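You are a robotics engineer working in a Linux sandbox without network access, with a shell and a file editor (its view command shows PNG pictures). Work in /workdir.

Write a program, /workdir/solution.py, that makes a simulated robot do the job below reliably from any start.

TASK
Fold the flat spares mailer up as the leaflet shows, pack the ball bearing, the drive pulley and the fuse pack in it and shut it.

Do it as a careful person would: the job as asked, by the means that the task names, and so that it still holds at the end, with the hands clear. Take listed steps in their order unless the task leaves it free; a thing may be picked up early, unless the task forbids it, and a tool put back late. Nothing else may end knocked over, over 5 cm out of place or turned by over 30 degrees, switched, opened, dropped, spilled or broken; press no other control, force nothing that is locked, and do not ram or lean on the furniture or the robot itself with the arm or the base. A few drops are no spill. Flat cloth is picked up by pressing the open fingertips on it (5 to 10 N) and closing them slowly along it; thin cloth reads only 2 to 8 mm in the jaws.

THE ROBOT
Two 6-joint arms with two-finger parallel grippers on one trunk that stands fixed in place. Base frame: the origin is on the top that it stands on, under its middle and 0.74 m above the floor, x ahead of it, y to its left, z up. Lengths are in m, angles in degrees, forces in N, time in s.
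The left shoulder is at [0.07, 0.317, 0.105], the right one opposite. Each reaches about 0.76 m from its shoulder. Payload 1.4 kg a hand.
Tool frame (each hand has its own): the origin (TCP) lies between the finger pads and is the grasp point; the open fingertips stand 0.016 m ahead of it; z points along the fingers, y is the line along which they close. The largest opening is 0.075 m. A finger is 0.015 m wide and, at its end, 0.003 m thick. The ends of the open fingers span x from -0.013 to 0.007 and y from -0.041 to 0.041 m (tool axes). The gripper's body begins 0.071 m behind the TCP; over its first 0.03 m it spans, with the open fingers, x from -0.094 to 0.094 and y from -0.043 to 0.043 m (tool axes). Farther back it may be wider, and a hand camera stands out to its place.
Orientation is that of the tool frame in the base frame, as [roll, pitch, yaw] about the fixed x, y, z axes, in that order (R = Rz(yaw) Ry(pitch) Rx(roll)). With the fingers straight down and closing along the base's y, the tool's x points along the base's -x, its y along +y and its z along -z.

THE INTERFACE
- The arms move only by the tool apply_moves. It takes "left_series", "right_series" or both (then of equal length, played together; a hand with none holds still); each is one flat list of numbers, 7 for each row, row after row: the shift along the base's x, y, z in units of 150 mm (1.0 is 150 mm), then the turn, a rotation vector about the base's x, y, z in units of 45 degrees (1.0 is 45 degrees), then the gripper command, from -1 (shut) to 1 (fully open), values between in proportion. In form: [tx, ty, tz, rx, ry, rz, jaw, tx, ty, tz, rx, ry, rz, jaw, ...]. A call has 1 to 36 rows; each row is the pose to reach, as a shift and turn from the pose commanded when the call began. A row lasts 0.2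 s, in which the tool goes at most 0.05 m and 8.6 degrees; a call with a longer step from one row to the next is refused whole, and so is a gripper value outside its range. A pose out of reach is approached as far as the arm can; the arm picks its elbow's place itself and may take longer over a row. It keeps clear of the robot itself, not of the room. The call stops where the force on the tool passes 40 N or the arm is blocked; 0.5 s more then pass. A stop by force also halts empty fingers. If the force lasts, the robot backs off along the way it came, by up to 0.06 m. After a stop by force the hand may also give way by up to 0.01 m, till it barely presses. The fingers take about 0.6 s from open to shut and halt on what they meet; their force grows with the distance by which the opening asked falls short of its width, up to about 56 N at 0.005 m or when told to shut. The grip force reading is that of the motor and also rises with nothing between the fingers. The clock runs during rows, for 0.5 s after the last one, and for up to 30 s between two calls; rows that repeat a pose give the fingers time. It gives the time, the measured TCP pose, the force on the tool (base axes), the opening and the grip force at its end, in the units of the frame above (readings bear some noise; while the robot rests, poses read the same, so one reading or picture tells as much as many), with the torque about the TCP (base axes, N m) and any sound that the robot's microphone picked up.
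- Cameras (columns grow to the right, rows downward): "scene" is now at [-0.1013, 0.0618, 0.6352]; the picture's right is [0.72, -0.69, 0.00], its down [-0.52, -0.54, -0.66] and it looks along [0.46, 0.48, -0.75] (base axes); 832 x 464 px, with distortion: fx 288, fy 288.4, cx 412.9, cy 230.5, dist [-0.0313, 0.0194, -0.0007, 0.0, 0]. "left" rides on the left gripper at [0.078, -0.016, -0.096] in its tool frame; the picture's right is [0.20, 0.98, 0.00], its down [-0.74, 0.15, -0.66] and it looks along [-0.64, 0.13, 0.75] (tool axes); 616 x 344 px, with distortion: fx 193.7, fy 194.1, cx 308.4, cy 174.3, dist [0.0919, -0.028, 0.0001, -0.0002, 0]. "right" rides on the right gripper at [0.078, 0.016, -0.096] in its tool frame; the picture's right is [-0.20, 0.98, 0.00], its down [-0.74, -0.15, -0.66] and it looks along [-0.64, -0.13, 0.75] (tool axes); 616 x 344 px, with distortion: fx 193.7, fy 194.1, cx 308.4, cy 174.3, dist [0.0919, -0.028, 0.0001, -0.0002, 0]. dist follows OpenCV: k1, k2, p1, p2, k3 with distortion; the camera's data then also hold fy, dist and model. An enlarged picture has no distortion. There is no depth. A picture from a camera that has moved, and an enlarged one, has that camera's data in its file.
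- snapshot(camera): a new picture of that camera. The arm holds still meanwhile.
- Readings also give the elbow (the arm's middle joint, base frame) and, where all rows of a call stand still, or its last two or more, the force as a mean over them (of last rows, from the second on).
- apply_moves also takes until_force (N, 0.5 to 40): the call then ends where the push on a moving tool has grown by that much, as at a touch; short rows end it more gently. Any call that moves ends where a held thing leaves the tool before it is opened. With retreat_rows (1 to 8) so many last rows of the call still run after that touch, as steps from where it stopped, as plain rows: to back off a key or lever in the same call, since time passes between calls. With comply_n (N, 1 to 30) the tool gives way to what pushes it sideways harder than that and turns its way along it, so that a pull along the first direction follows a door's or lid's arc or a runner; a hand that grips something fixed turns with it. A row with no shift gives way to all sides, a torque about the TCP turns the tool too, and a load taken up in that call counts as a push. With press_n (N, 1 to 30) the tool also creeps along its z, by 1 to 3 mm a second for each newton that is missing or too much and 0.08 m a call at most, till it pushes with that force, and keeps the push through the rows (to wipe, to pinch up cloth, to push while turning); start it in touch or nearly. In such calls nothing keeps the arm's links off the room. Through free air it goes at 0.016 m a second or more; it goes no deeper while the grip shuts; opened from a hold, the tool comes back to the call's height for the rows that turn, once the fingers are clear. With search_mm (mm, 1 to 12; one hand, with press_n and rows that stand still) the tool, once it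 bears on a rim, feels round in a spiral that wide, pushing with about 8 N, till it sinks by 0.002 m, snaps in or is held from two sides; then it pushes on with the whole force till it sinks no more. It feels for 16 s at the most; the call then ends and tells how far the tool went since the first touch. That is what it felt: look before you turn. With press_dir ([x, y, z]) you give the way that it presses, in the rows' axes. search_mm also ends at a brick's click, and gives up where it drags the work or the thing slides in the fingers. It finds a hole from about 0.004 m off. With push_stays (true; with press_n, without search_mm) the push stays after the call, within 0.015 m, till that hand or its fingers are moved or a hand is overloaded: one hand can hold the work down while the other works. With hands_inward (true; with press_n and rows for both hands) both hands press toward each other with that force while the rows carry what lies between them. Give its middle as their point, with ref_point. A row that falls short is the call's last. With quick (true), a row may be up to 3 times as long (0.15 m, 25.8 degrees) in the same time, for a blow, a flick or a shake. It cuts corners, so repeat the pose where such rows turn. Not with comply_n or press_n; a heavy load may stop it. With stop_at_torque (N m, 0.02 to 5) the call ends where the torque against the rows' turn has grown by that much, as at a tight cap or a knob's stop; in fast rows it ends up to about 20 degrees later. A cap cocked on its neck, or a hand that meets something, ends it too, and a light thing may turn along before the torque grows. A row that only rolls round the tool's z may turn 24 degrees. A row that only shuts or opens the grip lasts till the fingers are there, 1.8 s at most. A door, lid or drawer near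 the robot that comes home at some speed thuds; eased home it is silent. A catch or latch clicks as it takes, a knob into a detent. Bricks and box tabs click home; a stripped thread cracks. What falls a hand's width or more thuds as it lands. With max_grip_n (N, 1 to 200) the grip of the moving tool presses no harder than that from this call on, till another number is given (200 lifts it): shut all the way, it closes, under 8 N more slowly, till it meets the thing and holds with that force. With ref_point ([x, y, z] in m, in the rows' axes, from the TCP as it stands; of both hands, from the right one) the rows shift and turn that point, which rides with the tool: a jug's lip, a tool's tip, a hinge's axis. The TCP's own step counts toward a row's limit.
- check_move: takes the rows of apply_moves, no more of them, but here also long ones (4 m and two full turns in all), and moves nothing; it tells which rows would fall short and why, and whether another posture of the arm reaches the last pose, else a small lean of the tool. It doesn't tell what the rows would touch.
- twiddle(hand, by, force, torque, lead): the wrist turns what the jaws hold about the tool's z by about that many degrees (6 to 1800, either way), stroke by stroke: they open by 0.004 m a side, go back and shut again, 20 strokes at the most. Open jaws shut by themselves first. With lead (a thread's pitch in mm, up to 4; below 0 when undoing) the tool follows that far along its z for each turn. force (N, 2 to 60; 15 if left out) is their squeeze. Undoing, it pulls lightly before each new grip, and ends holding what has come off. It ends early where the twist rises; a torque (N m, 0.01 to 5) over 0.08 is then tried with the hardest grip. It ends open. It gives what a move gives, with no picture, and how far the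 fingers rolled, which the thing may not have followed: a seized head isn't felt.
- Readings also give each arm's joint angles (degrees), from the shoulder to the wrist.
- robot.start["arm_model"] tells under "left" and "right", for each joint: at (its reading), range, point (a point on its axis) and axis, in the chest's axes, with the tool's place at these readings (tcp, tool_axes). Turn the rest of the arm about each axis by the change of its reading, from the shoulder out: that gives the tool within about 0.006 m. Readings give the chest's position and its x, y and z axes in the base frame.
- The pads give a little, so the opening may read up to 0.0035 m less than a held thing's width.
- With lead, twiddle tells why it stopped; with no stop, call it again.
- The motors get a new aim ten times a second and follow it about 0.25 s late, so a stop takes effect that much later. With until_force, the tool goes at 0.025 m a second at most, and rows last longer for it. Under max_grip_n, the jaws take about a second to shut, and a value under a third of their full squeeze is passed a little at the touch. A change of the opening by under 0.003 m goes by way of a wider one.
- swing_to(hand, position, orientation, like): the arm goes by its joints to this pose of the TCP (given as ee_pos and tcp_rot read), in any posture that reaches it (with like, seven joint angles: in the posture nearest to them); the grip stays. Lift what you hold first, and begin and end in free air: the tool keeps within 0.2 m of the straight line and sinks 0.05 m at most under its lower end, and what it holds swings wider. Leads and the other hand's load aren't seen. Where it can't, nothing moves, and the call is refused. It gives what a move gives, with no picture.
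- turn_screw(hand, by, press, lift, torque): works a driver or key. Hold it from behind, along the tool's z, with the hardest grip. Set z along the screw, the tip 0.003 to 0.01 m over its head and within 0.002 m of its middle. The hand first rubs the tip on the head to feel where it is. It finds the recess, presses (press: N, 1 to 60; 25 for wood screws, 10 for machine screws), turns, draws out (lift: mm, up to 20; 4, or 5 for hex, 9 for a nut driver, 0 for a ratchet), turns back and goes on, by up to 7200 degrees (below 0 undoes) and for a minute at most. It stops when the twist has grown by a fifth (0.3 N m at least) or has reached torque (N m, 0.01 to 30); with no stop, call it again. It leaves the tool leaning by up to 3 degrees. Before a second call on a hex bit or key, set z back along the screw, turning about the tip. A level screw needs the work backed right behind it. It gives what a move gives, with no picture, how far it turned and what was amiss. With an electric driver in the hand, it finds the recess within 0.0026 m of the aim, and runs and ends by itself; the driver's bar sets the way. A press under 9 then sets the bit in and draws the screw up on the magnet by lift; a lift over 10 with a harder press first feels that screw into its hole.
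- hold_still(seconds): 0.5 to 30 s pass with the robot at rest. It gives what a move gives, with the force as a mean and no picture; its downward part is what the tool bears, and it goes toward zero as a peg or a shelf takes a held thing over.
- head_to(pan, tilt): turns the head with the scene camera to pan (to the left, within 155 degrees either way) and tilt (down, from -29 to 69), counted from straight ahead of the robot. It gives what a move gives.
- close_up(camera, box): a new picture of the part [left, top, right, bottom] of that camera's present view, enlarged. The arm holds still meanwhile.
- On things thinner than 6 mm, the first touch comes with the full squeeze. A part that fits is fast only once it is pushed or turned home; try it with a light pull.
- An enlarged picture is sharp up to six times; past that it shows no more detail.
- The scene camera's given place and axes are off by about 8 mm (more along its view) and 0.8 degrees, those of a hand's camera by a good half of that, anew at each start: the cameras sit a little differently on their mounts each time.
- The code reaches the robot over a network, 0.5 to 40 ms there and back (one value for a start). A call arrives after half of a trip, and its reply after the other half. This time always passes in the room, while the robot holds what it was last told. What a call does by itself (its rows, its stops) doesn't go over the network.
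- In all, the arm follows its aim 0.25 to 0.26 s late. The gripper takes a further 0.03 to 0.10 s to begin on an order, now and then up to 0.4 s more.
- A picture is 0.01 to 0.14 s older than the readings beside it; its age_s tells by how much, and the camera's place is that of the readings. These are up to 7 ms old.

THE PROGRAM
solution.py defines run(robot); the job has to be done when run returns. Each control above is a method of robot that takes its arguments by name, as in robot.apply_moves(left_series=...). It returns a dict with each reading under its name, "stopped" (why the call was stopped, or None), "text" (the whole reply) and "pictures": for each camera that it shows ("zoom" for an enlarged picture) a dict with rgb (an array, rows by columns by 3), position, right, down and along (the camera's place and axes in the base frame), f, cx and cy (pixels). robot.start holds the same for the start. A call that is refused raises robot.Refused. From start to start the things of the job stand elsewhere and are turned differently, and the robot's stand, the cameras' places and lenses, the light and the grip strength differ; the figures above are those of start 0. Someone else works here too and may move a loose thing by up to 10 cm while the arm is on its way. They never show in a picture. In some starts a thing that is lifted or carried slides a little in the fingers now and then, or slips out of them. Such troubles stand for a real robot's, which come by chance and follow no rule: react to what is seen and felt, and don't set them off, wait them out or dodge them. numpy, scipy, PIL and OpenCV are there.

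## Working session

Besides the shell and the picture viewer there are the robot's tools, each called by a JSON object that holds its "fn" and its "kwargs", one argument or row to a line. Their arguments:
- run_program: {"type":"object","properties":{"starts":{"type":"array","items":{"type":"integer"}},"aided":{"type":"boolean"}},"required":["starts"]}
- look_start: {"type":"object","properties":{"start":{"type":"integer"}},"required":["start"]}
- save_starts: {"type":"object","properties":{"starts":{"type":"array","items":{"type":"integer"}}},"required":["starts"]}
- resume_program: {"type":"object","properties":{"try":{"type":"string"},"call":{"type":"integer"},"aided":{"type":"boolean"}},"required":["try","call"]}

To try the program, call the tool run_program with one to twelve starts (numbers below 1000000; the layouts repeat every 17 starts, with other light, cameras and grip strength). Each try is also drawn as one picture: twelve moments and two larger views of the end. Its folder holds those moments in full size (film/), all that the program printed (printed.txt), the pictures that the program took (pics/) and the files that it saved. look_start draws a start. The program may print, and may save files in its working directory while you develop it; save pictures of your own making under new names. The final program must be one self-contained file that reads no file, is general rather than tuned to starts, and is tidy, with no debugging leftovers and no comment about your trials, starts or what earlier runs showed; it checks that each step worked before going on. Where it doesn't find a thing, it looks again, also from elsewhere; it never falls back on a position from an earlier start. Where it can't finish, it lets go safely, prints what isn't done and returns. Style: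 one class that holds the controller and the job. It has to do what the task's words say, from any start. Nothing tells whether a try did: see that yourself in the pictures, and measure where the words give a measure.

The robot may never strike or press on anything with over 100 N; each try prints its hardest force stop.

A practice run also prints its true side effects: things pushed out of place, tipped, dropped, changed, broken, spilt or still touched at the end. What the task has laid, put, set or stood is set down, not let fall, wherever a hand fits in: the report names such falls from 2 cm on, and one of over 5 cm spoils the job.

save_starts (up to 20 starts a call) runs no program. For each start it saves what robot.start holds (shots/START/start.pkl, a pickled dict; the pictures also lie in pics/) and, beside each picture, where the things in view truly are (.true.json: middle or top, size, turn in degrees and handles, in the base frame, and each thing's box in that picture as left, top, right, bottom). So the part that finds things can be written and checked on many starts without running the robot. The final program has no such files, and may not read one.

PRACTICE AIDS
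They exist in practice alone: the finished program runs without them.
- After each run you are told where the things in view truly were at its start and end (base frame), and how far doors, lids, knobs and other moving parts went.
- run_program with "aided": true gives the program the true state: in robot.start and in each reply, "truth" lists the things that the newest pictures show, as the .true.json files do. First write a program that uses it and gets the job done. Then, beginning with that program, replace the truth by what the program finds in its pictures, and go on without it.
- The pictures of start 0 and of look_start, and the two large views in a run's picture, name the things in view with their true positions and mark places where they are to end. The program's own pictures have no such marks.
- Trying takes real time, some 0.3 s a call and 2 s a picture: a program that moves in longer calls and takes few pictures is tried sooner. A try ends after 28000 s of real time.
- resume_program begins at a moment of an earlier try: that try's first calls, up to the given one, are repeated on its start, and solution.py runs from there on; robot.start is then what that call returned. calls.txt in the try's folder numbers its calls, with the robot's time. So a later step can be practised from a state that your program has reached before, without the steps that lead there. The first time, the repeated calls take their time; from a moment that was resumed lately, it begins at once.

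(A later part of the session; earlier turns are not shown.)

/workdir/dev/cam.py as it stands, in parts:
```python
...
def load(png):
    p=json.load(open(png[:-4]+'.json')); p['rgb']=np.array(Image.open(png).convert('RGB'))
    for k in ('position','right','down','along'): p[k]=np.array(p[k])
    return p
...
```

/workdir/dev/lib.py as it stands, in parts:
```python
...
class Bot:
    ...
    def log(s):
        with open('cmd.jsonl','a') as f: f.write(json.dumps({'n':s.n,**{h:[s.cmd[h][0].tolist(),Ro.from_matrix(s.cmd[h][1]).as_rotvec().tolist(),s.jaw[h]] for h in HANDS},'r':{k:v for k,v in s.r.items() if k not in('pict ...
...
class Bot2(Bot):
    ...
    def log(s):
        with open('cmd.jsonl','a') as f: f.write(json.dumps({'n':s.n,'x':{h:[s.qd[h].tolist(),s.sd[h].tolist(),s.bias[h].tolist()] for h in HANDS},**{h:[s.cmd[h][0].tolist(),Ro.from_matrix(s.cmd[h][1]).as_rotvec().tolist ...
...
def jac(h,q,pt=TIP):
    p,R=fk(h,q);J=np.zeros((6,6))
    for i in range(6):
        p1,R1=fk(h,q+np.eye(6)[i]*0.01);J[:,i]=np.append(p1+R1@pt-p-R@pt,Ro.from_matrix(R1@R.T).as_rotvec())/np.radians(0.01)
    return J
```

View /workdir/view/a.png

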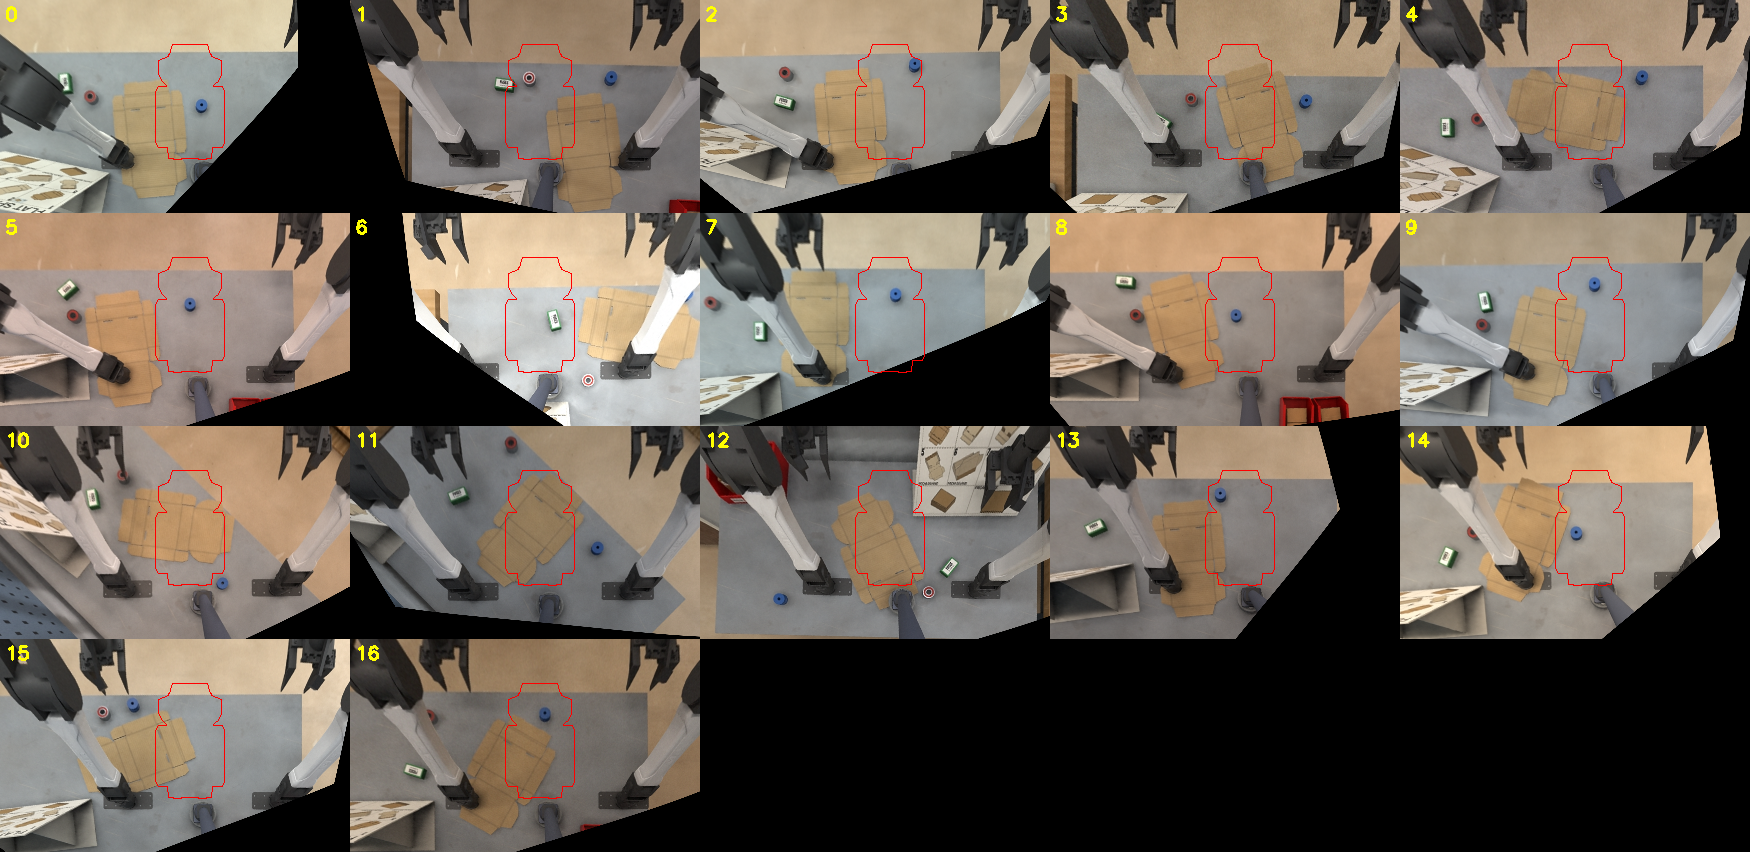

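```bash
mkdir -p /workdir/src && cd /workdir && cat > src/a_head.py <<'E'
"""Folds the spares mailer, packs the three parts and shuts it.

Lengths are in mm, angles in degrees, forces in N. The box frame has its origin
on the bench under the middle of the base panel, x to the mailer's right and
y toward the lid. A hand's pose is that of the point between its fingertips.
"""
from itertools import zip_longest

import cv2
import numpy as np
from scipy.ndimage import map_coordinates
from scipy.optimize import least_squares
from scipy.spatial.transform import Rotation


def vec(*values):
    return np.array(values, float)


HANDS = ('left', 'right')
ARM_BASE = {'left': vec(60, 300, 105), 'right': vec(60, -300, 105)}
JOINT_MIN = vec(-148, -88, 2, -88, -88, -118)
JOINT_MAX = vec(148, 118, 175, 88, 88, 118)
JOINT_STIFFNESS = vec(80, 80, 80, 10, 10, 10) * 1e3      # N mm / rad
JOINT_FRICTION = vec(0.4, 1.1, 1.0, 0.75, 0.7, 0.7)      # lag behind the command
FLANGE_TO_TOOL = np.array([[0, 0, 1.], [0, 1, 0], [-1, 0, 0]])
WRIST_TO_TIP = vec(182.3, 0, -44)
TCP_TO_TIP = vec(0, 0, 16)
OPEN = 75.0
# Spread of an arm's errors: joint zeros, base shift and tilt, camera shift and tilt, play.
ERROR_SPREAD = vec(2, 2, 2, 4, 3, 3, 12, 12, 12, 1, 1, 1, 4, 4, 4, .5, .5, .5, .3, .2, .2, .2, .2, .2)

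CARD = 3.2
HALF_OUTLINE = [(33, -168.4), (34.6, -171.2), (66, -171.2), (67.6, -168.4), (86.2, -168.4),
                (86.2, -124.7), (128, -124.7), (138.1, -105.5), (138.1, -66), (139.7, -66),
                (139.7, 66), (138.1, 66), (138.1, 100.3), (128, 119.6), (95.3, 119.6),
                (94.5, 123.9), (103, 129.3), (112, 140.5), (127.2, 166.3), (127.2, 222.3),
                (87.8, 237.7), (87.5, 245.2), (82.4, 245.2), (70.5, 285)]
OUTLINE = np.array([(x, y, CARD) for x, y in HALF_OUTLINE]
                   + [(-x, y, CARD) for x, y in HALF_OUTLINE[::-1]])
BLANK_MIDDLE = vec(0, 57, 0)
WORK_SPOT = vec(225, 60, -90)       # x, y, yaw: both hands reach it and the head sees into the box
HEAD_POSE = dict(pan=10.0, tilt=58.0)


class Failed(Exception):
    """A step of the job could not be done."""


# ---------------------------------------------------------------- geometry

def norm(v):
    return np.linalg.norm(v, axis=-1)


def unit(v):
    return v / (norm(v)[..., None] + 1e-12)


def wrap(angle):
    return (angle + 180) % 360 - 180


def heading(v):
    return np.degrees(np.arctan2(v[1], v[0]))


def rot(x=0.0, y=0.0, z=0.0):
    """Rotation matrix of a rotation vector."""
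    return cv2.Rodrigues(np.radians(vec(x, y, z)))[0]


def rotvec(matrix):
    return np.degrees(Rotation.from_matrix(matrix[:3, :3]).as_rotvec())


def frame(origin=(0, 0, 0), axes=np.eye(3)):
    pose = np.eye(4)
    pose[:3, :3], pose[:3, 3] = axes, origin
    return pose


def nudge(six):
    return frame(six[:3], rot(*six[3:6]))


def flat_frame(place):
    return frame((place[0], place[1], 0), rot(z=place[2]))


def apply(pose, points):
    return np.asarray(points, float) @ pose[:3, :3].T + pose[:3, 3]


def between(a, b):
    """The nudge that takes pose a to pose b."""
    step = np.linalg.inv(a) @ b
    return np.append(step[:3, 3], rotvec(step))


def pointing(turn=0.0, lean=0.0, toward=0.0):
    """Tool axes: fingers down and turned about the vertical, then leant to point toward a heading."""
    return rot(z=toward) @ rot(y=-lean) @ rot(z=turn - toward) @ np.diag([-1.0, 1, -1])


def along_polygon(corners, step):
    """Points spread along a closed polygon, with the polygon's direction at each."""
    points, directions = [], []
    for a, b in zip(corners, np.roll(corners, -1, 0)):
        count = int(norm(b - a) / step)
        points += [a + (b - a) * (i + 0.5) / count for i in range(count)]
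        directions += [unit(b - a)] * count
    return np.array(points), np.array(directions)


def forward(hand, q):
    """Nominal fingertip pose at joint angles q."""
    axes = rot(z=q[0])
    point = ARM_BASE[hand] + axes @ vec(20, 0, 0)
    for pitch, link in ((q[1], (0, 0, 264)), (q[2] - 90, (245, 0, 60)), (q[3], (74, 0, 0))):
        axes = axes @ rot(y=pitch)
        point = point + axes @ link
    axes = axes @ rot(z=q[4]) @ rot(x=q[5])
    return frame(point + axes @ WRIST_TO_TIP, axes @ FLANGE_TO_TOOL)


def inverse(hand, pose):
    """Nominal joint angles of a fingertip pose; out of reach, the elbow comes out below its range."""
    axes = pose[:3, :3] @ FLANGE_TO_TOOL.T
    wrist = pose[:3, 3] - axes @ WRIST_TO_TIP - ARM_BASE[hand]
    m = rot(z=-heading(wrist)) @ axes
    pitch = np.arctan2(-m[2, 0], m[0, 0])
    out, up = norm(wrist[:2]) - 20 - 74 * np.cos(pitch), wrist[2] + 74 * np.sin(pitch)
    a, b, d = 264, np.hypot(245, 60), np.hypot(out, up)
    shoulder = np.arctan2(out, up) - np.arccos(np.clip((a * a + d * d - b * b) / (2 * a * d), -1, 1))
    elbow = np.pi - np.arccos(np.clip((a * a + b * b - d * d) / (2 * a * b), -1, 1)) + np.arctan2(60, 245)
    if d > a + b - 3:
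        elbow = 0.0
    return np.append(heading(wrist), np.degrees([
        shoulder, elbow, pitch - shoulder - elbow + np.pi / 2,
        np.arcsin(np.clip(m[1, 0], -1, 1)), np.arctan2(-m[1, 2], m[1, 1])]))


def joint_margin(q):
    return min((q - JOINT_MIN).min(), (JOINT_MAX - q).min())


def deflection(hand, q, force, at):
    """How far the command must lead the joints for the tool point `at` to push with this force."""
    if not force.any():
        return np.zeros(6)
    point = apply(forward(hand, q), at)
    levers = [(apply(forward(hand, q + 0.01 * axis), at) - point) / np.radians(0.01) for axis in np.eye(6)]
    return np.degrees(np.array(levers) @ force / JOINT_STIFFNESS)


def arm_pose(hand, q, errors, play=0.0):
    """Fingertip pose of an arm with these errors; `play` tells which way each motor bears."""
    shift = frame(ARM_BASE[hand]) @ nudge(errors[6:12]) @ frame(-ARM_BASE[hand])
    return shift @ forward(hand, q + errors[:6] - errors[18:] * play)


# ---------------------------------------------------------------- pictures

def project(view, points, pose=None):
    """Pixels of points in a view; those behind the camera land far outside the picture."""
    local = apply(np.linalg.inv(view['pose'] if pose is None else pose), points)
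    xy = local[..., :2] / np.maximum(local[..., 2:], 1e-3)
    r2 = np.minimum((xy ** 2).sum(-1, keepdims=True), 3.2)
    return view['centre'] + view['focal'] * xy * (1 + view['dist'][0] * r2 + view['dist'][1] * r2 ** 2)


def in_picture(view, pixels, border=4):
    return ((pixels > border) & (pixels < vec(*view['rgb'].shape[1::-1]) - 1 - border)).all(-1)


def sample(image, pixels):
    return map_coordinates(image, [pixels[..., 1], pixels[..., 0]], order=1, mode='nearest')


def edge_normals(view, points, directions, pose=None):
    """Pixels of edge points and their normals, outward for an anticlockwise outline seen from above."""
    pixels = project(view, points, pose)
    tangents = unit(project(view, points + directions, pose) - pixels)
    return pixels, tangents[:, ::-1] * (-1, 1)


def steepest_drop(image, pixels, normals, reach):
    """Where the image falls most along each normal, and by how much."""
    offsets = np.arange(-reach - 2, reach + 2.01, 0.25)
    values = sample(image, pixels[:, None] + offsets[:, None] * normals[:, None])
    drops = values[:, :-8] - values[:, 8:]
    return pixels + offsets[4:-4][drops.argmax(1), None] * normals, drops.max(1)


def fit_outline(view, camera_in_box, spread, reaches):
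    """Fits the flat blank's outline over the unknowns of camera_in_box(unknowns).

    Gives the unknowns, their covariance and the number of outline points that match.
    """
    points, directions = along_polygon(OUTLINE, 5)
    brown = cv2.GaussianBlur(view['rgb'][..., 0] - view['rgb'][..., 2], (0, 0), 0.8)
    grey = view['rgb'].mean(-1)
    x = np.zeros(len(spread))
    for reach in reaches:
        pixels, normals = edge_normals(view, points, directions, camera_in_box(x))
        edges, drops = steepest_drop(brown, pixels, normals, reach)
        good = (drops > 12) & in_picture(view, pixels)
        good &= sample(grey, edges + 5 * normals) > 0.6 * sample(grey, edges - 4 * normals)

        def misfit(x):
            gaps = (project(view, points[good], camera_in_box(x)) - edges[good]) * normals[good]
            return np.append(gaps.sum(1), x / spread)

        fit = least_squares(misfit, x, loss='cauchy', f_scale=reach / 6, x_scale=spread, max_nfev=15)
        x = fit.x
    covariance = np.linalg.inv(fit.jac.T @ fit.jac + np.diag(spread ** -2.0))
    return x, covariance, int((abs(fit.fun[:-len(x)]) < 0.8).sum())


MAP_STEP = 4.0
MAP_GRID = np.stack(np.meshgrid(np.arange(-200, 760, MAP_STEP), np.arange(-860, 860, MAP_STEP)), -1)


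def to_map(points):
    return np.round((np.asarray(points)[..., :2] - MAP_GRID[0, 0]) / MAP_STEP).astype(np.int32)


def plan_view(view, grid, height):
    """The picture laid onto a level grid of points, black where it doesn't reach."""
    pixels = project(view, np.dstack([grid, np.full(grid.shape[:2], height)])).astype(np.float32)
    return cv2.remap(view['rgb'], pixels.clip(-9, 9999), None, cv2.INTER_LINEAR)


def search_blank(view):
    """Rough place of the flat blank: where its outline best parts brown from not brown."""
    plan = plan_view(view, MAP_GRID, CARD)
    seen = plan.sum(-1) > 0
    brown = np.log((plan[..., :2].min(-1) + 20) / (plan[..., 2] + 20))
    brown = np.where(seen, brown - np.percentile(brown[seen], 25), 0.1).clip(0, 0.35).astype(np.float32)
    best = (-np.inf, None)
    for yaw in range(-180, 180, 4):
        corners = ((OUTLINE - BLANK_MIDDLE) @ rot(z=yaw).T)[:, :2] / MAP_STEP + 70
        shape = cv2.fillPoly(np.zeros((141, 141), np.float32), [np.round(corners).astype(np.int32)], 1)
        score = cv2.filter2D(brown, -1, 1.03 * shape - cv2.GaussianBlur(shape, (0, 0), 3),
                             borderType=cv2.BORDER_REPLICATE)
        if score.max() > best[0]:
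            middle = MAP_GRID.reshape(-1, 2)[score.argmax()]
            best = (score.max(), vec(*(middle - (rot(z=yaw) @ BLANK_MIDDLE)[:2]), yaw))
    return best[1]


def find_fingertips(view, mount, opening):
    """Tool points and pixels of the two fingertips' corners in a hand camera's picture."""
    light = cv2.GaussianBlur(view['rgb'].max(-1), (0, 0), 0.7)
    found = []
    for side in (-1, 1):
        corner = vec(5, side * (opening / 2 + 1), 0)
        tip, root = project(view, [corner, corner + (-6, 6 * side, -42)], mount)
        way, length = unit(tip - root), norm(tip - root)
        across = way[::-1] * (-1, 1)
        u, v = np.meshgrid(np.linspace(-0.5, 0.5, 201) * length, np.linspace(0, 1.5, 301) * length)
        pixels = root + u[..., None] * across + v[..., None] * way
        patch = sample(light, pixels)
        dark, bright = np.percentile(patch[:60], 15), np.median(patch[200:])
        _, labels = cv2.connectedComponents((patch < (dark + bright) / 2).astype(np.uint8))
        if bright < 1.6 * dark or not labels[0].any():
            continue
        rows, columns = np.nonzero(labels == np.bincount(labels[0])[1:].argmax() + 1)
        end = rows > rows.max() - 8
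        if 100 < rows.max() < 295 and np.ptp(columns[end]) < 30:
            found.append((corner, pixels[rows.max(), int(round(columns[end].mean()))]))
    return found


E
cat > src/b_ctrl.py <<'E'
class MailerJob:
    """The robot's controller and the job."""

    def __init__(self, robot):
        self.robot = robot
        self.reading = robot.start
        self.errors = {hand: np.zeros(len(ERROR_SPREAD)) for hand in HANDS}
        self.sightings = {hand: [] for hand in HANDS}
        self.fingertips = {hand: [] for hand in HANDS}
        self.lag = {hand: np.array([-JOINT_FRICTION, JOINT_FRICTION]) for hand in HANDS}
        self.jaw = {hand: OPEN for hand in HANDS}
        self.point = {hand: np.zeros(3) for hand in HANDS}
        self.command, self.aim, self.way, self.force, self.mount = {}, {}, {}, {}, {}
        self.adopt_reading()
        self.head_error = np.zeros(6)
        self.overview = None
        self.place = None

    # ------------------------------------------------------------ arms

    def call(self, control, **arguments):
        reply = getattr(self.robot, control)(**arguments)
        if 'left_ee_pos' in reply:
            self.reading = reply
        return reply

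    def read_pose(self, hand):
        """Fingertip pose as the motors tell it."""
        axes = Rotation.from_euler('xyz', self.reading[hand + '_tcp_rot'], degrees=True).as_matrix()
        return frame(1e3 * vec(*self.reading[hand + '_ee_pos']) + axes @ TCP_TO_TIP, axes)

    def joints(self, hand):
        return inverse(hand, self.read_pose(hand))

    def opening(self, hand):
        return 1e3 * self.reading[hand + '_opening']

    def play(self, hand):
        return np.tanh(5 * (self.command[hand] - self.joints(hand)))

    def adopt_reading(self):
        """Takes the arms' present posture as their command, as the robot does at a stop."""
        for hand in HANDS:
            self.command[hand] = self.aim[hand] = self.joints(hand)
            self.way[hand], self.force[hand] = np.zeros(6), np.zeros(3)

    def tip(self, hand):
        """Where the hand's working point is."""
        return apply(arm_pose(hand, self.joints(hand), self.errors[hand], self.play(hand)), self.point[hand])

    def target(self, hand):
        """Pose that the hand's working point is meant to have."""
        return arm_pose(hand, self.aim[hand], self.errors[hand]) @ frame(self.point[hand])

    def solve(self, hand, position, axes, point=(0, 0, 0)):
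        """Joint readings at which a point of the tool truly has this pose."""
        errors = self.errors[hand]
        shift = frame(ARM_BASE[hand]) @ nudge(errors[6:12]) @ frame(-ARM_BASE[hand])
        return inverse(hand, np.linalg.inv(shift) @ frame(position - axes @ point, axes)) - errors[:6]

    def leg(self, hand, to=None, axes=None, jaw=None, force=None, point=None, speed=60, swing=False, rows=1):
        """One leg of a path: the rows it needs, and its joints, jaw and force at a share of the way.

        `point` is the tool point that goes to `to` and pushes with `force`; it stays in use afterwards.
        A swing goes by the joints and eases in and out; other legs are straight.
        """
        if point is not None:
            self.point[hand] = vec(*point)
        start, q0, jaw0, force0 = self.target(hand), self.aim[hand], self.jaw[hand], self.force[hand]
        to = start[:3, 3] if to is None else to
        axes = start[:3, :3] if axes is None else axes
        jaw = jaw0 if jaw is None else jaw
        force = force0 if force is None else vec(*force)
        shift, turn = to - start[:3, 3], rotvec(axes @ start[:3, :3].T)
        q1 = self.solve(hand, to, axes, self.point[hand])
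        if joint_margin(q1) < min(0, joint_margin(q0)):
            raise Failed(f'the {hand} hand cannot reach {np.round(to)}')
        need = [rows, abs(jaw - jaw0) / 25, norm((force - force0) * (1, 1, 0.4)) / 2.5]
        if swing:
            need += [1 + norm(shift) / 30, 1 + norm(turn) / 5.3, 1 + abs(q1 - q0).max() / 6]
        else:
            need += [norm(shift) / (0.2 * speed), norm(turn) / 6]

        def at(share):
            if swing:
                q = q0 + (q1 - q0) * share ** 2 * (3 - 2 * share)
            else:
                q = self.solve(hand, start[:3, 3] + share * shift, rot(*share * turn) @ start[:3, :3],
                               self.point[hand])
            return q, jaw0 + share * (jaw - jaw0), force0 + share * (force - force0)

        return int(np.ceil(max(need))), at

    def lead(self, hand):
        """Joint command that brings the soft, rubbing joints to their aim with the wanted push."""
        way, (below, above) = self.way[hand], self.lag[hand]
        friction = (above + below) / 2 + way * ((above - below) / 2 + self.errors[hand][18:].clip(0))
        return self.aim[hand] + friction + deflection(hand, self.aim[hand], self.force[hand], self.point[hand])

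    def move(self, **paths):
        """Moves the hands along their paths (a leg, or a list of legs), leg by leg together."""
        paths = {hand: [path] if isinstance(path, dict) else path for hand, path in paths.items()}
        rows = {hand: [] for hand in paths}
        for legs in zip_longest(*paths.values(), fillvalue={}):
            plans = {hand: self.leg(hand, **leg) for hand, leg in zip(paths, legs)}
            count = max(need for need, _ in plans.values())
            for hand, (_, at) in plans.items():
                for i in range(count):
                    q, self.jaw[hand], self.force[hand] = at((i + 1) / count)
                    self.way[hand] = (self.way[hand] + (q - self.aim[hand]) / 0.12).clip(-1, 1)
                    self.aim[hand] = q
                    rows[hand].append((self.lead(hand), self.jaw[hand]))
        self.send(rows)

    def go(self, hand, *path, **leg):
        self.move(**{hand: list(path) or leg})

    def send(self, rows):
        """Plays rows of joint commands and jaw openings, splitting those that are too long."""
        def tcp(hand, q):
            return forward(hand, q.clip(JOINT_MIN + 0.2, JOINT_MAX - 0.2)) @ frame(-TCP_TO_TIP)

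        fine, last = [], {hand: self.command[hand] for hand in rows}
        for row in zip(*rows.values()):
            steps = [between(tcp(hand, last[hand]), tcp(hand, q)) for hand, (q, _) in zip(rows, row)]
            parts = 1 + int(max(max(norm(step[:3]) / 48, norm(step[3:]) / 8.3) for step in steps))
            fine += [{hand: (last[hand] + (q - last[hand]) * (i + 1) / parts, jaw)
                      for hand, (q, jaw) in zip(rows, row)} for i in range(parts)]
            last = {hand: q for hand, (q, _) in zip(rows, row)}
        for first in range(0, len(fine), 36):
            series = {}
            for hand in rows:
                origin, numbers = tcp(hand, self.command[hand]), []
                for row in fine[first:first + 36]:
                    self.command[hand], jaw = row[hand]
                    pose = tcp(hand, self.command[hand])
                    numbers += [*(pose - origin)[:3, 3] / 150, *rotvec(pose[:3, :3] @ origin[:3, :3].T) / 45,
                                np.clip(2 * jaw / OPEN - 1, -1, 1)]
                series[hand + '_series'] = [float(number) for number in numbers]
            stopped = self.call('apply_moves', **series)['stopped']
            if stopped:
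                self.adopt_reading()
                raise Failed(stopped)

    def settle(self, *hands, within=0.8):
        """Trims hands in free air onto their aim, learning how far each joint lags."""
        for _ in range(3):
            rows = {}
            for hand in hands:
                q = self.joints(hand)
                miss = self.aim[hand] + self.errors[hand][18:].clip(0) * self.way[hand] - q
                for joint in np.nonzero(abs(self.way[hand]) == 1)[0]:
                    side = int(self.way[hand][joint] > 0)
                    self.lag[hand][side, joint] += np.clip(miss[joint], -0.5, 0.5)
                if norm(self.tip(hand) - self.target(hand)[:3, 3]) > within:
                    self.way[hand] = np.where(abs(miss) > 0.1, np.sign(miss), self.way[hand])
                    rows[hand] = [(self.lead(hand), self.jaw[hand])] * 2
            if not rows:
                return
            self.send(rows)

    def rest(self, *hands):
        """Lifts the hands and takes them out of the head camera's way."""
        paths = {}
        for hand in hands or HANDS:
            x, y, z = self.target(hand)[:3, 3]
            paths[hand] = [dict(force=(0, 0, 0)), dict(to=vec(x, y, max(z, 70)), speed=150),
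                           dict(to=ARM_BASE[hand] + (170, 0, 0), axes=pointing(), point=(0, 0, 0), swing=True)]
        self.move(**paths)

    # ------------------------------------------------------------ cameras

    def look(self, camera, box=None):
        """A new picture, with the camera's pose as well as it is known."""
        if box is None:
            picture = self.call('snapshot', camera=camera)['pictures'][camera]
        else:
            picture = self.call('close_up', camera=camera, box=[int(edge) for edge in box])['pictures']['zoom']
        axes = Rotation.from_matrix(np.array([picture[key] for key in ('right', 'down', 'along')]).T)
        told = frame(1e3 * vec(*picture['position']), axes.as_matrix())
        if camera == 'scene':
            pose = told @ nudge(self.head_error)
        else:
            self.mount[camera] = np.linalg.inv(self.read_pose(camera)) @ told
            pose = self.camera_pose(camera, self.joints(camera), self.play(camera), self.errors[camera])
        return dict(rgb=np.asarray(picture['rgb'], np.float32), told=told, pose=pose,
                    focal=vec(picture['f'], picture.get('fy', picture['f'])),
                    centre=vec(picture['cx'], picture['cy']), dist=picture.get('dist', (0, 0)))

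    def camera_pose(self, hand, q, play, errors):
        return arm_pose(hand, q, errors, play) @ self.mount[hand] @ nudge(errors[12:18])

    def look_at(self, points):
        """An enlarged picture of these points from the head."""
        pixels = project(self.overview, points)
        size = vec(*self.overview['rgb'].shape[1::-1])
        half = size / 2 * np.clip(((np.ptp(pixels, axis=0) + 24) / size).max(), 1 / 6, 0.99)
        middle = np.clip((pixels.min(0) + pixels.max(0)) / 2, half, size - 1 - half)
        return self.look('scene', [*(middle - half), *(middle + half)])

    def locate_blank(self):
        """Finds the flat blank from the head, and the head camera's error with it."""
        self.overview = self.look('scene')
        rough = search_blank(self.overview)
        view = self.look_at(apply(flat_frame(rough), OUTLINE))
        x, _, matches = fit_outline(
            view, lambda x: np.linalg.inv(flat_frame(rough + x[6:])) @ view['told'] @ nudge(x),
            vec(6, 6, 10, 0.6, 0.6, 0.6, 30, 30, 6), (24, 16, 10, 6, 4, 3))
        if matches < 70:
            return False
        self.head_error, self.place = x[:6], rough + x[6:]
        self.overview['pose'] = self.overview['told'] @ nudge(self.head_error)
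        return True

    def sight_blank(self, hand):
        """Measures the hand camera's pose on the flat blank and refits the arm's errors."""
        view = self.look(hand)
        if self.opening(hand) > 70:
            self.fingertips[hand] += [({**view, 'rgb': None}, *tip)
                                      for tip in find_fingertips(view, self.mount[hand], self.opening(hand))]
        guess = np.linalg.inv(flat_frame(self.place)) @ view['pose']
        fits = [fit_outline(view, lambda x: guess @ nudge(x), vec(20, 20, 20, 6, 6, 6), reaches)
                for reaches in ((36, 24, 16, 10, 6, 4, 3), (10, 6, 4, 3))]
        x, covariance, matches = max(fits, key=lambda fit: fit[2])
        if matches < 50:
            return False
        weight = np.linalg.cholesky(np.linalg.inv(covariance + np.diag(vec(1, 1, 1, 0.3, 0.3, 0.3) ** 2))).T
        self.sightings[hand].append((self.joints(hand), self.play(hand), view['pose'] @ nudge(x), weight))
        self.fit_arm(hand)
        return True

    def fit_arm(self, hand):
        def misfit(errors):
            mount = self.mount[hand] @ nudge(errors[12:18])
            return np.concatenate(
                [weight @ between(seen, self.camera_pose(hand, q, play, errors))
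                 for q, play, seen, weight in self.sightings[hand]]
                + [project(view, corner, mount) - pixel for view, corner, pixel in self.fingertips[hand]]
                + [errors / ERROR_SPREAD])

        self.errors[hand] = least_squares(misfit, self.errors[hand], loss='soft_l1', f_scale=2,
                                          x_scale=ERROR_SPREAD, max_nfev=12).x

E
cat > dev/t1.py <<'E'
import pickle,json,time,sys
exec(open('src/a_head.py').read()+open('src/b_ctrl.py').read())
np.set_printoptions(precision=1,suppress=True,linewidth=200)
TP=json.load(open('dev/true_poses.json'))
class Fake:
    def __init__(s,st): s.start=st
    def snapshot(s,camera): return {'pictures':s.start['pictures']}
    def close_up(s,camera,box): return {'pictures':{'zoom':s.start['pictures'][camera]}}
M=[]
for s in range(17):
    st=pickle.load(open(f'shots/{s}/start.pkl','rb'));j=MailerJob(Fake(st));t=time.time()
    ok=j.locate_blank();o=f'{s} {ok} {None if not ok else j.place-vec(*TP[s])*(1e3,1e3,1)} {time.time()-t:.1f}'
    for h in HANDS:
        v=j.look(h);f=find_fingertips(v,j.mount[h],j.opening(h))
        if len(f)==2:
            r=least_squares(lambda x:np.concatenate([project(v,c+x,j.mount[h])-p for c,p in f]),np.zeros(3));o+=f' {r.x} {abs(r.fun).max():.1f}';M.append(r.x)
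        else:o+=f' n={len(f)}'
    print(o)
print(np.mean(M,0),np.std(M,0))
E
python3 dev/t1.py; cat runs/005_start4/pics/003_scene.json; echo; cat runs/005_start4/pics/006_zoom.json; python3 -c "
from PIL import Image;print(Image.open('/workdir/runs/005_start4/pics/006_zoom.png').size,Image.open('/workdir/runs/013_start2/pics/039_zoom.png').size)"
```

```text
0 True [-10.3  -5.3   0.5] 1.0 [-2.1 -0.7 -2.3] 0.2 [ 4.4 -2.9 -7.1] 0.4
1 True [-12.8  -8.1  -1.4] 0.8 [ 3.3 -1.1 -6.2] 1.3 [-0.   2.3  3.4] 0.2
2 True [-15.9   9.4   1. ] 0.9 [-1.9 -3.3  2.5] 0.0 [-1.5  4.1 -0.1] 0.5
3 True [ 2.7 -8.7 -0.7] 0.8 [-2.7 -0.8  6.4] 0.3 [-2.9 -3.5  3.3] 0.1
4 True [ 3.  -1.4  0.1] 0.8 [ 4.6 -1.6 -2.6] 0.1 [11.   2.1 -4.7] 0.0
5 True [-10.9   5.2   0.3] 0.9 [ 3.8 -5.4 -1.3] 0.6 [ 2.7 -2.  -2.5] 0.3
6 True [8.8 8.7 0.5] 1.0 [-0.2  4.  -5.5] 0.4 [ 1.5  5.2 -4.8] 0.1
7 True [-18.8   0.5   1.1] 0.8 [4.4 5.6 1.9] 0.6 [-0.4 -2.4 -0.9] 0.1
8 True [-17.1   2.8   0.2] 0.8 [ 1.  -0.8 -3.5] 0.3 [-1.3 -3.2 -1.7] 0.7
9 True [-9.7  5.7  0.7] 0.8 [-1.3 -2.   2.2] 0.2 [ 5.1 -2.3 -0.6] 0.5
10 True [-1.4 -4.   0.6] 0.9 [ 0.8 -1.7  5.2] 0.1 [-0.7 -2.3 -0.8] 0.3
11 True [-11.6  15.4   0.4] 0.8 [ 5.  -4.2 -1. ] 0.1 [-5.9  0.   1.4] 0.4
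12 True [ -2.4 -11.   -1.3] 0.8 [ 8.6 -0.9 -9.4] 0.3 [-7.3 -1.5 13.5] 0.4
13 True [ 3.1  1.7 -0.1] 0.9 [-3.2  0.5  3.1] 0.3 [-3.5  0.8  3.2] 0.2
14 True [6.9 5.8 0.5] 0.9 [-6.1 -0.7  0.7] 0.3 [-4.7  0.9  6.6] 0.2
15 True [-1.4 -0.5  0.1] 0.9 [ 0.5  2.2 -6.9] 0.6 [1.  3.4 0.8] 0.0
16 True [-5.4 13.9  0.1] 0.8 [ 1.  -2.3 -1. ] 0.5 [-1.4  4.9 -2.9] 0.1
[ 0.3 -0.3 -0.3] [4.  2.8 4.5]
{"position": [-0.0874, 0.0164, 0.6221], "right": [0.2195, -0.9756, 0.0], "down": [-0.8273, -0.1861, -0.5301], "along": [0.5172, 0.1163, -0.8479], "f": 324.5, "cx": 412.9, "cy": 230.5, "fy": 325.0, "dist": [-0.0313, 0.0194, -0.0007, 0.0, 0], "model": "radial", "age_s": 0.044}
{"position": [-0.0874, 0.0164, 0.6221], "right": [0.2194, -0.9756, 0.0], "down": [-0.8273, -0.186, -0.5301], "along": [0.5172, 0.1163, -0.8479], "f": 1672.8, "cx": 130.0, "cy": 204.1, "age_s": 0.03}(832, 461) (616, 346)
```

```bash
cd /workdir && cat > src/c_blank.py <<'E'
    # ------------------------------------------------------------ the flat blank

    def at(self, x, y, z):
        """A point of the box frame in the base frame."""
        return apply(flat_frame(self.place), (x, y, z))

    def toward(self, x, y, z):
        return rot(z=self.place[2]) @ vec(x, y, z)

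    def hold(self, hand, turn=0.0, lean=0.0, toward=90.0):
        """Tool axes against the box: headings count from the lid's side round to the other hand's."""
        side = SIDE[hand]
        return rot(z=self.place[2] + 90) @ pointing(side * turn, lean, side * toward)

    def drag_blank(self):
        """Slides and turns the blank under the fingertips to the work spot."""
        for _ in range(10):
            if not self.locate_blank():
                raise Failed('the blank is not to be seen')
            middle = apply(flat_frame(self.place), BLANK_MIDDLE)
            shift = apply(flat_frame(WORK_SPOT), BLANK_MIDDLE) - middle
            turn = wrap(WORK_SPOT[2] - self.place[2])
            self.say('drag', shift, turn)  # DEV
            if norm(shift) < 12 and abs(turn) < 4:
                return
            turn /= np.ceil(abs(turn) / 72 + 1e-6)
            tracks = self.drag_tracks(middle, shift, turn) if norm(shift) < 90 else {}
            if len(tracks) < 2:
                tracks = self.drag_tracks(middle, shift, 0)
            self.drag_along(tracks)
            self.rest()
        raise Failed('the blank would not come to the work spot')

    def drag_tracks(self, middle, shift, turn):
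        """For each hand that can follow it, the track of a spot on its side of the blank."""
        centre = min((self.at(0, y, CARD) for y in range(-55, 60, 10)), key=lambda p: abs(p[0] - 270))
        tracks = {}
        for hand in HANDS:
            spot = centre + rot(z=-turn / 2) @ vec(0, -100 * SIDE[hand], 0)
            track = [middle + share * shift + rot(z=share * turn) @ (spot - middle) for share in np.linspace(0, 1, 7)]
            axes = pointing(20 * SIDE[hand], 15, 75 * SIDE[hand])
            if all(joint_margin(self.solve(hand, p, axes)) > 8 and 140 < norm((p - ARM_BASE[hand])[:2]) < 480
                   for p in track):
                tracks[hand] = track, axes
        if not tracks:
            raise Failed('the blank is out of reach')
        return tracks

    def drag_along(self, tracks):
        self.move(**{hand: dict(to=track[0] + (0, 0, 55), axes=axes, swing=True)
                     for hand, (track, axes) in tracks.items()})
        if not all([self.sight_blank(hand) for hand in tracks]):
            return
        paths = {}
        for hand, (track, _) in tracks.items():
            pulls = [2.2 * unit(b - a) + (0, 0, -6) for a, b in zip(track, track[1:])]
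            paths[hand] = [dict(to=track[0] + (0, 0, 12), jaw=0, swing=True), dict(to=track[0], speed=25),
                           dict(force=(0, 0, -6), rows=2), dict(force=pulls[0])]
            paths[hand] += [dict(to=p, force=pull) for p, pull in zip(track[1:], pulls)] + [dict(rows=2)]
        self.move(**paths)

    def calibrate(self):
        """Learns both arms' errors by looking at the blank from poses like those of the work."""
        self.sightings = {hand: [] for hand in HANDS}
        for x, y, z, *hold in CALIBRATION_POSES:
            self.move(**{hand: dict(to=self.at(SIDE[hand] * x, y, z), axes=self.hold(hand, *hold), jaw=0, swing=True)
                         for hand in HANDS})
            self.settle(*HANDS, within=9)
            for hand in HANDS:
                self.sight_blank(hand)
        if min(len(self.sightings[hand]) for hand in HANDS) < 5:
            raise Failed('the hand cameras do not make out the blank')

E
python3 - <<'E'
p='/workdir/src/a_head.py';s=open(p).read()
s=s.replace("ARM_BASE =","SIDE = {'left': -1, 'right': 1}\nARM_BASE =",1)
s=s.replace("HEAD_POSE = dict(pan=10.0, tilt=58.0)\n","""HEAD_POSE = dict(pan=10.0, tilt=58.0)
# x, y, z in the box frame, then turn, lean and heading of the lean
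CALIBRATION_POSES = [(150, 0, 60, 0, 45, 90), (130, -80, 70, 10, 35, 85), (110, -40, 60, -20, 20, 60),
                     (110, 20, 70, 50, 15, 60), (110, 60, 50, 120, 15, 80), (110, 110, 90, 90, 20, 45),
                     (130, 100, 120, 60, 40, 80), (150, 150, 60, 10, 45, 90)]
""")
open(p,'w').write(s)
E
cat > dev/hook.py <<'E'


import pickle,json,base64,zlib,time,traceback
np.set_printoptions(precision=1,suppress=True,linewidth=200)
W=dict;L,R_='left','right'
class Dev(MailerJob):
    def __init__(s,robot):
        s.n=0;s.T={};super().__init__(robot)
        if STATE:
            d=pickle.loads(zlib.decompress(base64.b64decode(STATE)));s.__dict__.update(d)
            if s.overview: s.overview['rgb']=np.zeros((464,832,3),np.float32)
        s.tr(robot.start)
    def tr(s,r):
        for t in r.get('truth') or []: s.T[t['name'].replace('flat spares mailer ','')]=t
    def call(s,c,**k):
        r=super().call(c,**k);s.n+=1;s.tr(r)
        if c=='apply_moves':
            for l in r['text'].split('\n'):
                if not l.startswith(('clock','left_','right_','chest','head','left joints','right joints','stops so far')): s.out(f'  >>{s.n} '+l[:200])
        with open('log.jsonl','a') as f: f.write(json.dumps({'n':s.n,'c':c,'r':{k:v for k,v in r.items() if k not in('pictures','text','truth')},'T':s.T,**{k:{h:list(v) for h,v in getattr(s,k).items()} for k in('aim','command','way','force')}})+'\n')
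        return r
    def out(s,l):
        if not QUIET: print(l)
        with open('say.txt','a') as f: f.write(l+'\n')
    def look(s,camera,box=None):
        v=super().look(camera,box)
        cv2.imwrite(f'v{s.n:03d}.png',v['rgb'][...,::-1].astype(np.uint8))
        pickle.dump({**v,'rgb':None,'camera':camera,'state':s.state()},open(f'v{s.n:03d}.pkl','wb'));return v
    def state(s):
        d={k:v for k,v in s.__dict__.items() if k!='robot'};d['reading']={k:v for k,v in s.reading.items() if k not in('pictures','text','truth','arm_model')}
        if s.overview: d['overview']={**s.overview,'rgb':None}
        return d
    def box(s,p): return apply(np.linalg.inv(flat_frame(s.place)),p)
    def pic(s,m=150,y0=-150,y1=150,z=60): return s.look_at([s.at(x,y,zz) for x in(-m,m) for y in(y0,y1) for zz in(0,z)])
    def say(s,*a,h=()):
        o=f'[{s.n}] '+' '.join(f'{x:.1f}' if isinstance(x,float) else str(x) for x in a)
        for k in ([h] if isinstance(h,str) else h): o+=f' {k[0]}:{s.box(s.tip(k))} F{np.round(rot(z=-s.place[2])@s.reading[k+"_force"]).astype(int)} o{s.opening(k):.0f}'
        m=s.T.get('flat spares mailer')
        if m: o+=f' | {m["centre"][0]*1e3:.0f},{m["centre"][1]*1e3:.0f},{m["centre"][2]*1e3:.0f},{m["yaw"]:.0f},{m["tilt"]} '+' '.join(''.join(w[0] for w in k.split())+f'={t["now"]:.0f}' for k,t in sorted(s.T.items()) if 'now' in t and abs(t['now']-getattr(s,'was',{}).get(k,0))>0.7)
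        s.was={k:(t['now'] if abs(t['now']-getattr(s,'was',{}).get(k,0))>0.7 else getattr(s,'was',{}).get(k,0)) for k,t in s.T.items() if 'now' in t}
        s.out(' '.join(o.split()).replace('[ ','[').replace(' ]',']'))
        with open('states.pkl','ab') as f: pickle.dump(s.state(),f)
def run(robot):
    s=Dev(robot)
    try: main(s)
    except Failed as e: s.say('FAILED',str(e)[:150],h=HANDS if s.place is not None else ());print('FAILED',s.n,str(e)[:100])
    s.say('end t=',s.reading['clock'])
E
cat > dev/mk.py <<'E'
import sys,glob,pickle,zlib,base64,os
# mk.py exp.py [run call]
s=''.join(open(f).read() for f in sorted(glob.glob('/workdir/src/[a-y]_*.py')));st=None
if len(sys.argv)>2:
    f=open(glob.glob(f'/workdir/runs/{sys.argv[2]}*')[0]+'/states.pkl','rb')
    while f.peek(1):
        d=pickle.load(f)
        if d['n']==int(sys.argv[3]): st=base64.b64encode(zlib.compress(pickle.dumps(d))).decode()
    assert st
open('/workdir/solution.py','w').write(s+open('/workdir/dev/hook.py').read()+open(sys.argv[1]).read()+f'\nQUIET={bool(os.environ.get("Q"))}\nSTATE={st!r}\n')
E
cat > dev/x.py <<'E'
def main(s):
    s.rest();s.call('head_to',**HEAD_POSE);s.drag_blank();s.calibrate()
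    for h in HANDS:
        s.say(h,len(s.sightings[h]),len(s.fingertips[h]),s.errors[h],s.lag[h])
        e=np.array([apply(seen@np.linalg.inv(s.mount[h]@nudge(s.errors[h][12:18])),(0,0,0))-arm_pose(h,q,s.errors[h],pl)[:3,3] for q,pl,seen,w in s.sightings[h]]);s.say(np.sqrt((e**2).mean(0)))
    s.rest();s.say('rest')
E
python3 dev/mk.py dev/x.py
```

```text
(no output)
```

{"fn": "run_program", "kwargs": {
  "starts": [4],
  "aided": true
}}

```text
start 4: the program ran to its end; ended at 124 s after 72 calls; force stops 0; side effects: none; picture: runs/017_start4/film.png
truly, at the start (base frame, m): flat spares mailer middle [0.258, 0.089, 0.002], turned -12.0 degrees; ball bearing middle [0.223, 0.487, 0.009], turned 112.0 degrees; flat spares mailer inside top [0.258, 0.09, 0.003], turned -12.0 degrees; drive pulley middle [0.384, -0.153, 0.009], turned -179.0 degrees; fuse pack middle [0.193, 0.609, 0.009], turned 1.0 degrees; flat spares mailer right lid wing middle [0.398, 0.248, 0.002], turned to 0.0 degrees (shut 90.0, open 0.0); flat spares mailer lid flap middle [0.312, 0.348, 0.002], turned to 0.0 degrees (shut 90.0, open 0.0); flat spares mailer lid middle [0.295, 0.266, 0.002], turned to -0.0 degrees (shut 90.0, open 0.0); flat spares mailer right back ear middle [0.39, 0.156, 0.002], turned to 0.0 degrees (shut 90.0, open 0.0); flat spares mailer back wall middle [0.277, 0.18, 0.002], turned to -0.0 degrees (shut 90.0, open 0.0); flat spares mailer left lid wing middle [0.193, 0.29, 0.002], turned to 0.0 degrees (shut 90.0, open 0.0); flat spares mailer right side middle [0.371, 0.065, 0.002], turned to 0.0 degrees (shut 90.0, open 0.0); flat spares mailer left back ear middle [0.164, 0.203, 0.002], turned to 0.0 degrees (shut 90.0,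 open 0.0); flat spares mailer right front ear middle [0.352, -0.028, 0.002], turned to -0.0 degrees (shut 90.0, open 0.0); flat spares mailer inner wall middle [0.228, -0.056, 0.002], turned to 0.0 degrees (shut 90.0, open 0.0); flat spares mailer left side middle [0.145, 0.112, 0.002], turned to 0.0 degrees (shut 90.0, open 0.0)
truly, at the end (base frame, m): flat spares mailer middle [0.238, 0.056, 0.002], turned -86.0 degrees; ball bearing middle [0.223, 0.487, 0.009], turned 112.0 degrees; flat spares mailer inside top [0.24, 0.056, 0.003], turned -86.0 degrees; drive pulley middle [0.384, -0.153, 0.009], turned -179.0 degrees; flat spares mailer left side middle [0.229, 0.172, 0.002], turned to 0.0 degrees (shut 90.0, open 0.0); flat spares mailer left back ear middle [0.322, 0.178, 0.002], turned to 0.1 degrees (shut 90.0, open 0.0); flat spares mailer left front ear middle [0.135, 0.165, 0.002], turned to 0.1 degrees (shut 90.0, open 0.0); flat spares mailer left lid wing middle [0.414, 0.174, 0.002], turned to 0.2 degrees (shut 90.0, open 0.0); flat spares mailer back wall middle [0.331, 0.063, 0.002], turned to 0.1 degrees (shut 90.0, open 0.0); flat spares mailer right side middle [0.246, -0.059, 0.002], turned to 0.0 degrees (shut 90.0, open 0.0); flat spares mailer right front ear middle [0.152, -0.066, 0.002], turned to 0.1 degrees (shut 90.0, open 0.0); flat spares mailer front wall middle [0.145, 0.049, 0.002], turned to 0.0 degrees (shut 90.0, open 0.0); flat spares mailer right back ear middle [0.339, -0.052, 0.002], turned to 0.1 degrees (shut 90.0, open 0.0); flat spares mailer wall top middle [0.118, 0.047, 0.002], turned to -0.0 degrees (shut 90.0, open 0.0); flat spares mailer lid middle [0.419, 0.069, 0.002], turned to -0.1 degrees (shut 90.0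, open 0.0); flat spares mailer inner wall middle [0.091, 0.045, 0.002], turned to -0.0 degrees (shut 90.0, open 0.0)
truly, parts that move: flat spares mailer right lid wing turns from 90 (shut) to 0 (open) degrees: 0 at the start, 0 to 0.2 on the way, 0.2 at the end; flat spares mailer lid flap turns from 90 (shut) to 0 (open) degrees: 0 at the start, 0 to 0.3 on the way, 0.3 at the end; flat spares mailer lid turns from 90 (shut) to 0 (open) degrees: -0 at the start, -0.1 to -0 on the way, -0.1 at the end; flat spares mailer right back ear turns from 90 (shut) to 0 (open) degrees: 0 at the start, 0 to 0.1 on the way, 0.1 at the end; flat spares mailer back wall turns from 90 (shut) to 0 (open) degrees: -0 at the start, -0 to 0.1 on the way, 0.1 at the end; flat spares mailer left lid wing turns from 90 (shut) to 0 (open) degrees: 0 at the start, 0 to 0.3 on the way, 0.2 at the end; flat spares mailer right side turns from 90 (shut) to 0 (open) degrees: 0 at the start, 0 to 0.1 on the way, 0 at the end; flat spares mailer left back ear turns from 90 (shut) to 0 (open) degrees: 0 at the start, 0 to 0.1 on the way, 0.1 at the end
[4] drag [9.8 -83.3 0.] -78.4 | 258,89,2,-12,0
[11] drag [-1.7 -4.1 0.] -50.5 | 244,26,2,-40,0
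[18] drag [17.6 -0.8 0.] -21.0 | 223,46,2,-69,0
[25] drag [13.9 -1.8 0.] -9.9 | 230,53,2,-80,0
[32] drag [10.1 -0.7 0.] -6.7 | 234,55,2,-84,0
[39] drag [6.1 -2.5 0.] -5.0 | 237,56,2,-85,0
[46] drag [7.1 -3.7 0.] -5.0 | 237,56,2,-85,0
[53] drag [6.6 -3.2 0.] -4.7 | 238,56,2,-86,0
[60] drag [6.8 -2.8 0.] -4.6 | 238,56,2,-86,0
[67] drag [7.5 -2.1 0.] -4.6 | 238,56,2,-86,0
[72] FAILED the blank would not come to the work spot l:[-240.7 30. 104.6] F[2 5 3] o0 r:[356.6 -17.7 104.4] F[-1 6 2] o0 | 238,56,2,-86,0
FAILED 72 the blank would not come to the work spot
[72] end t= 123.9 | 238,56,2,-86,0
```

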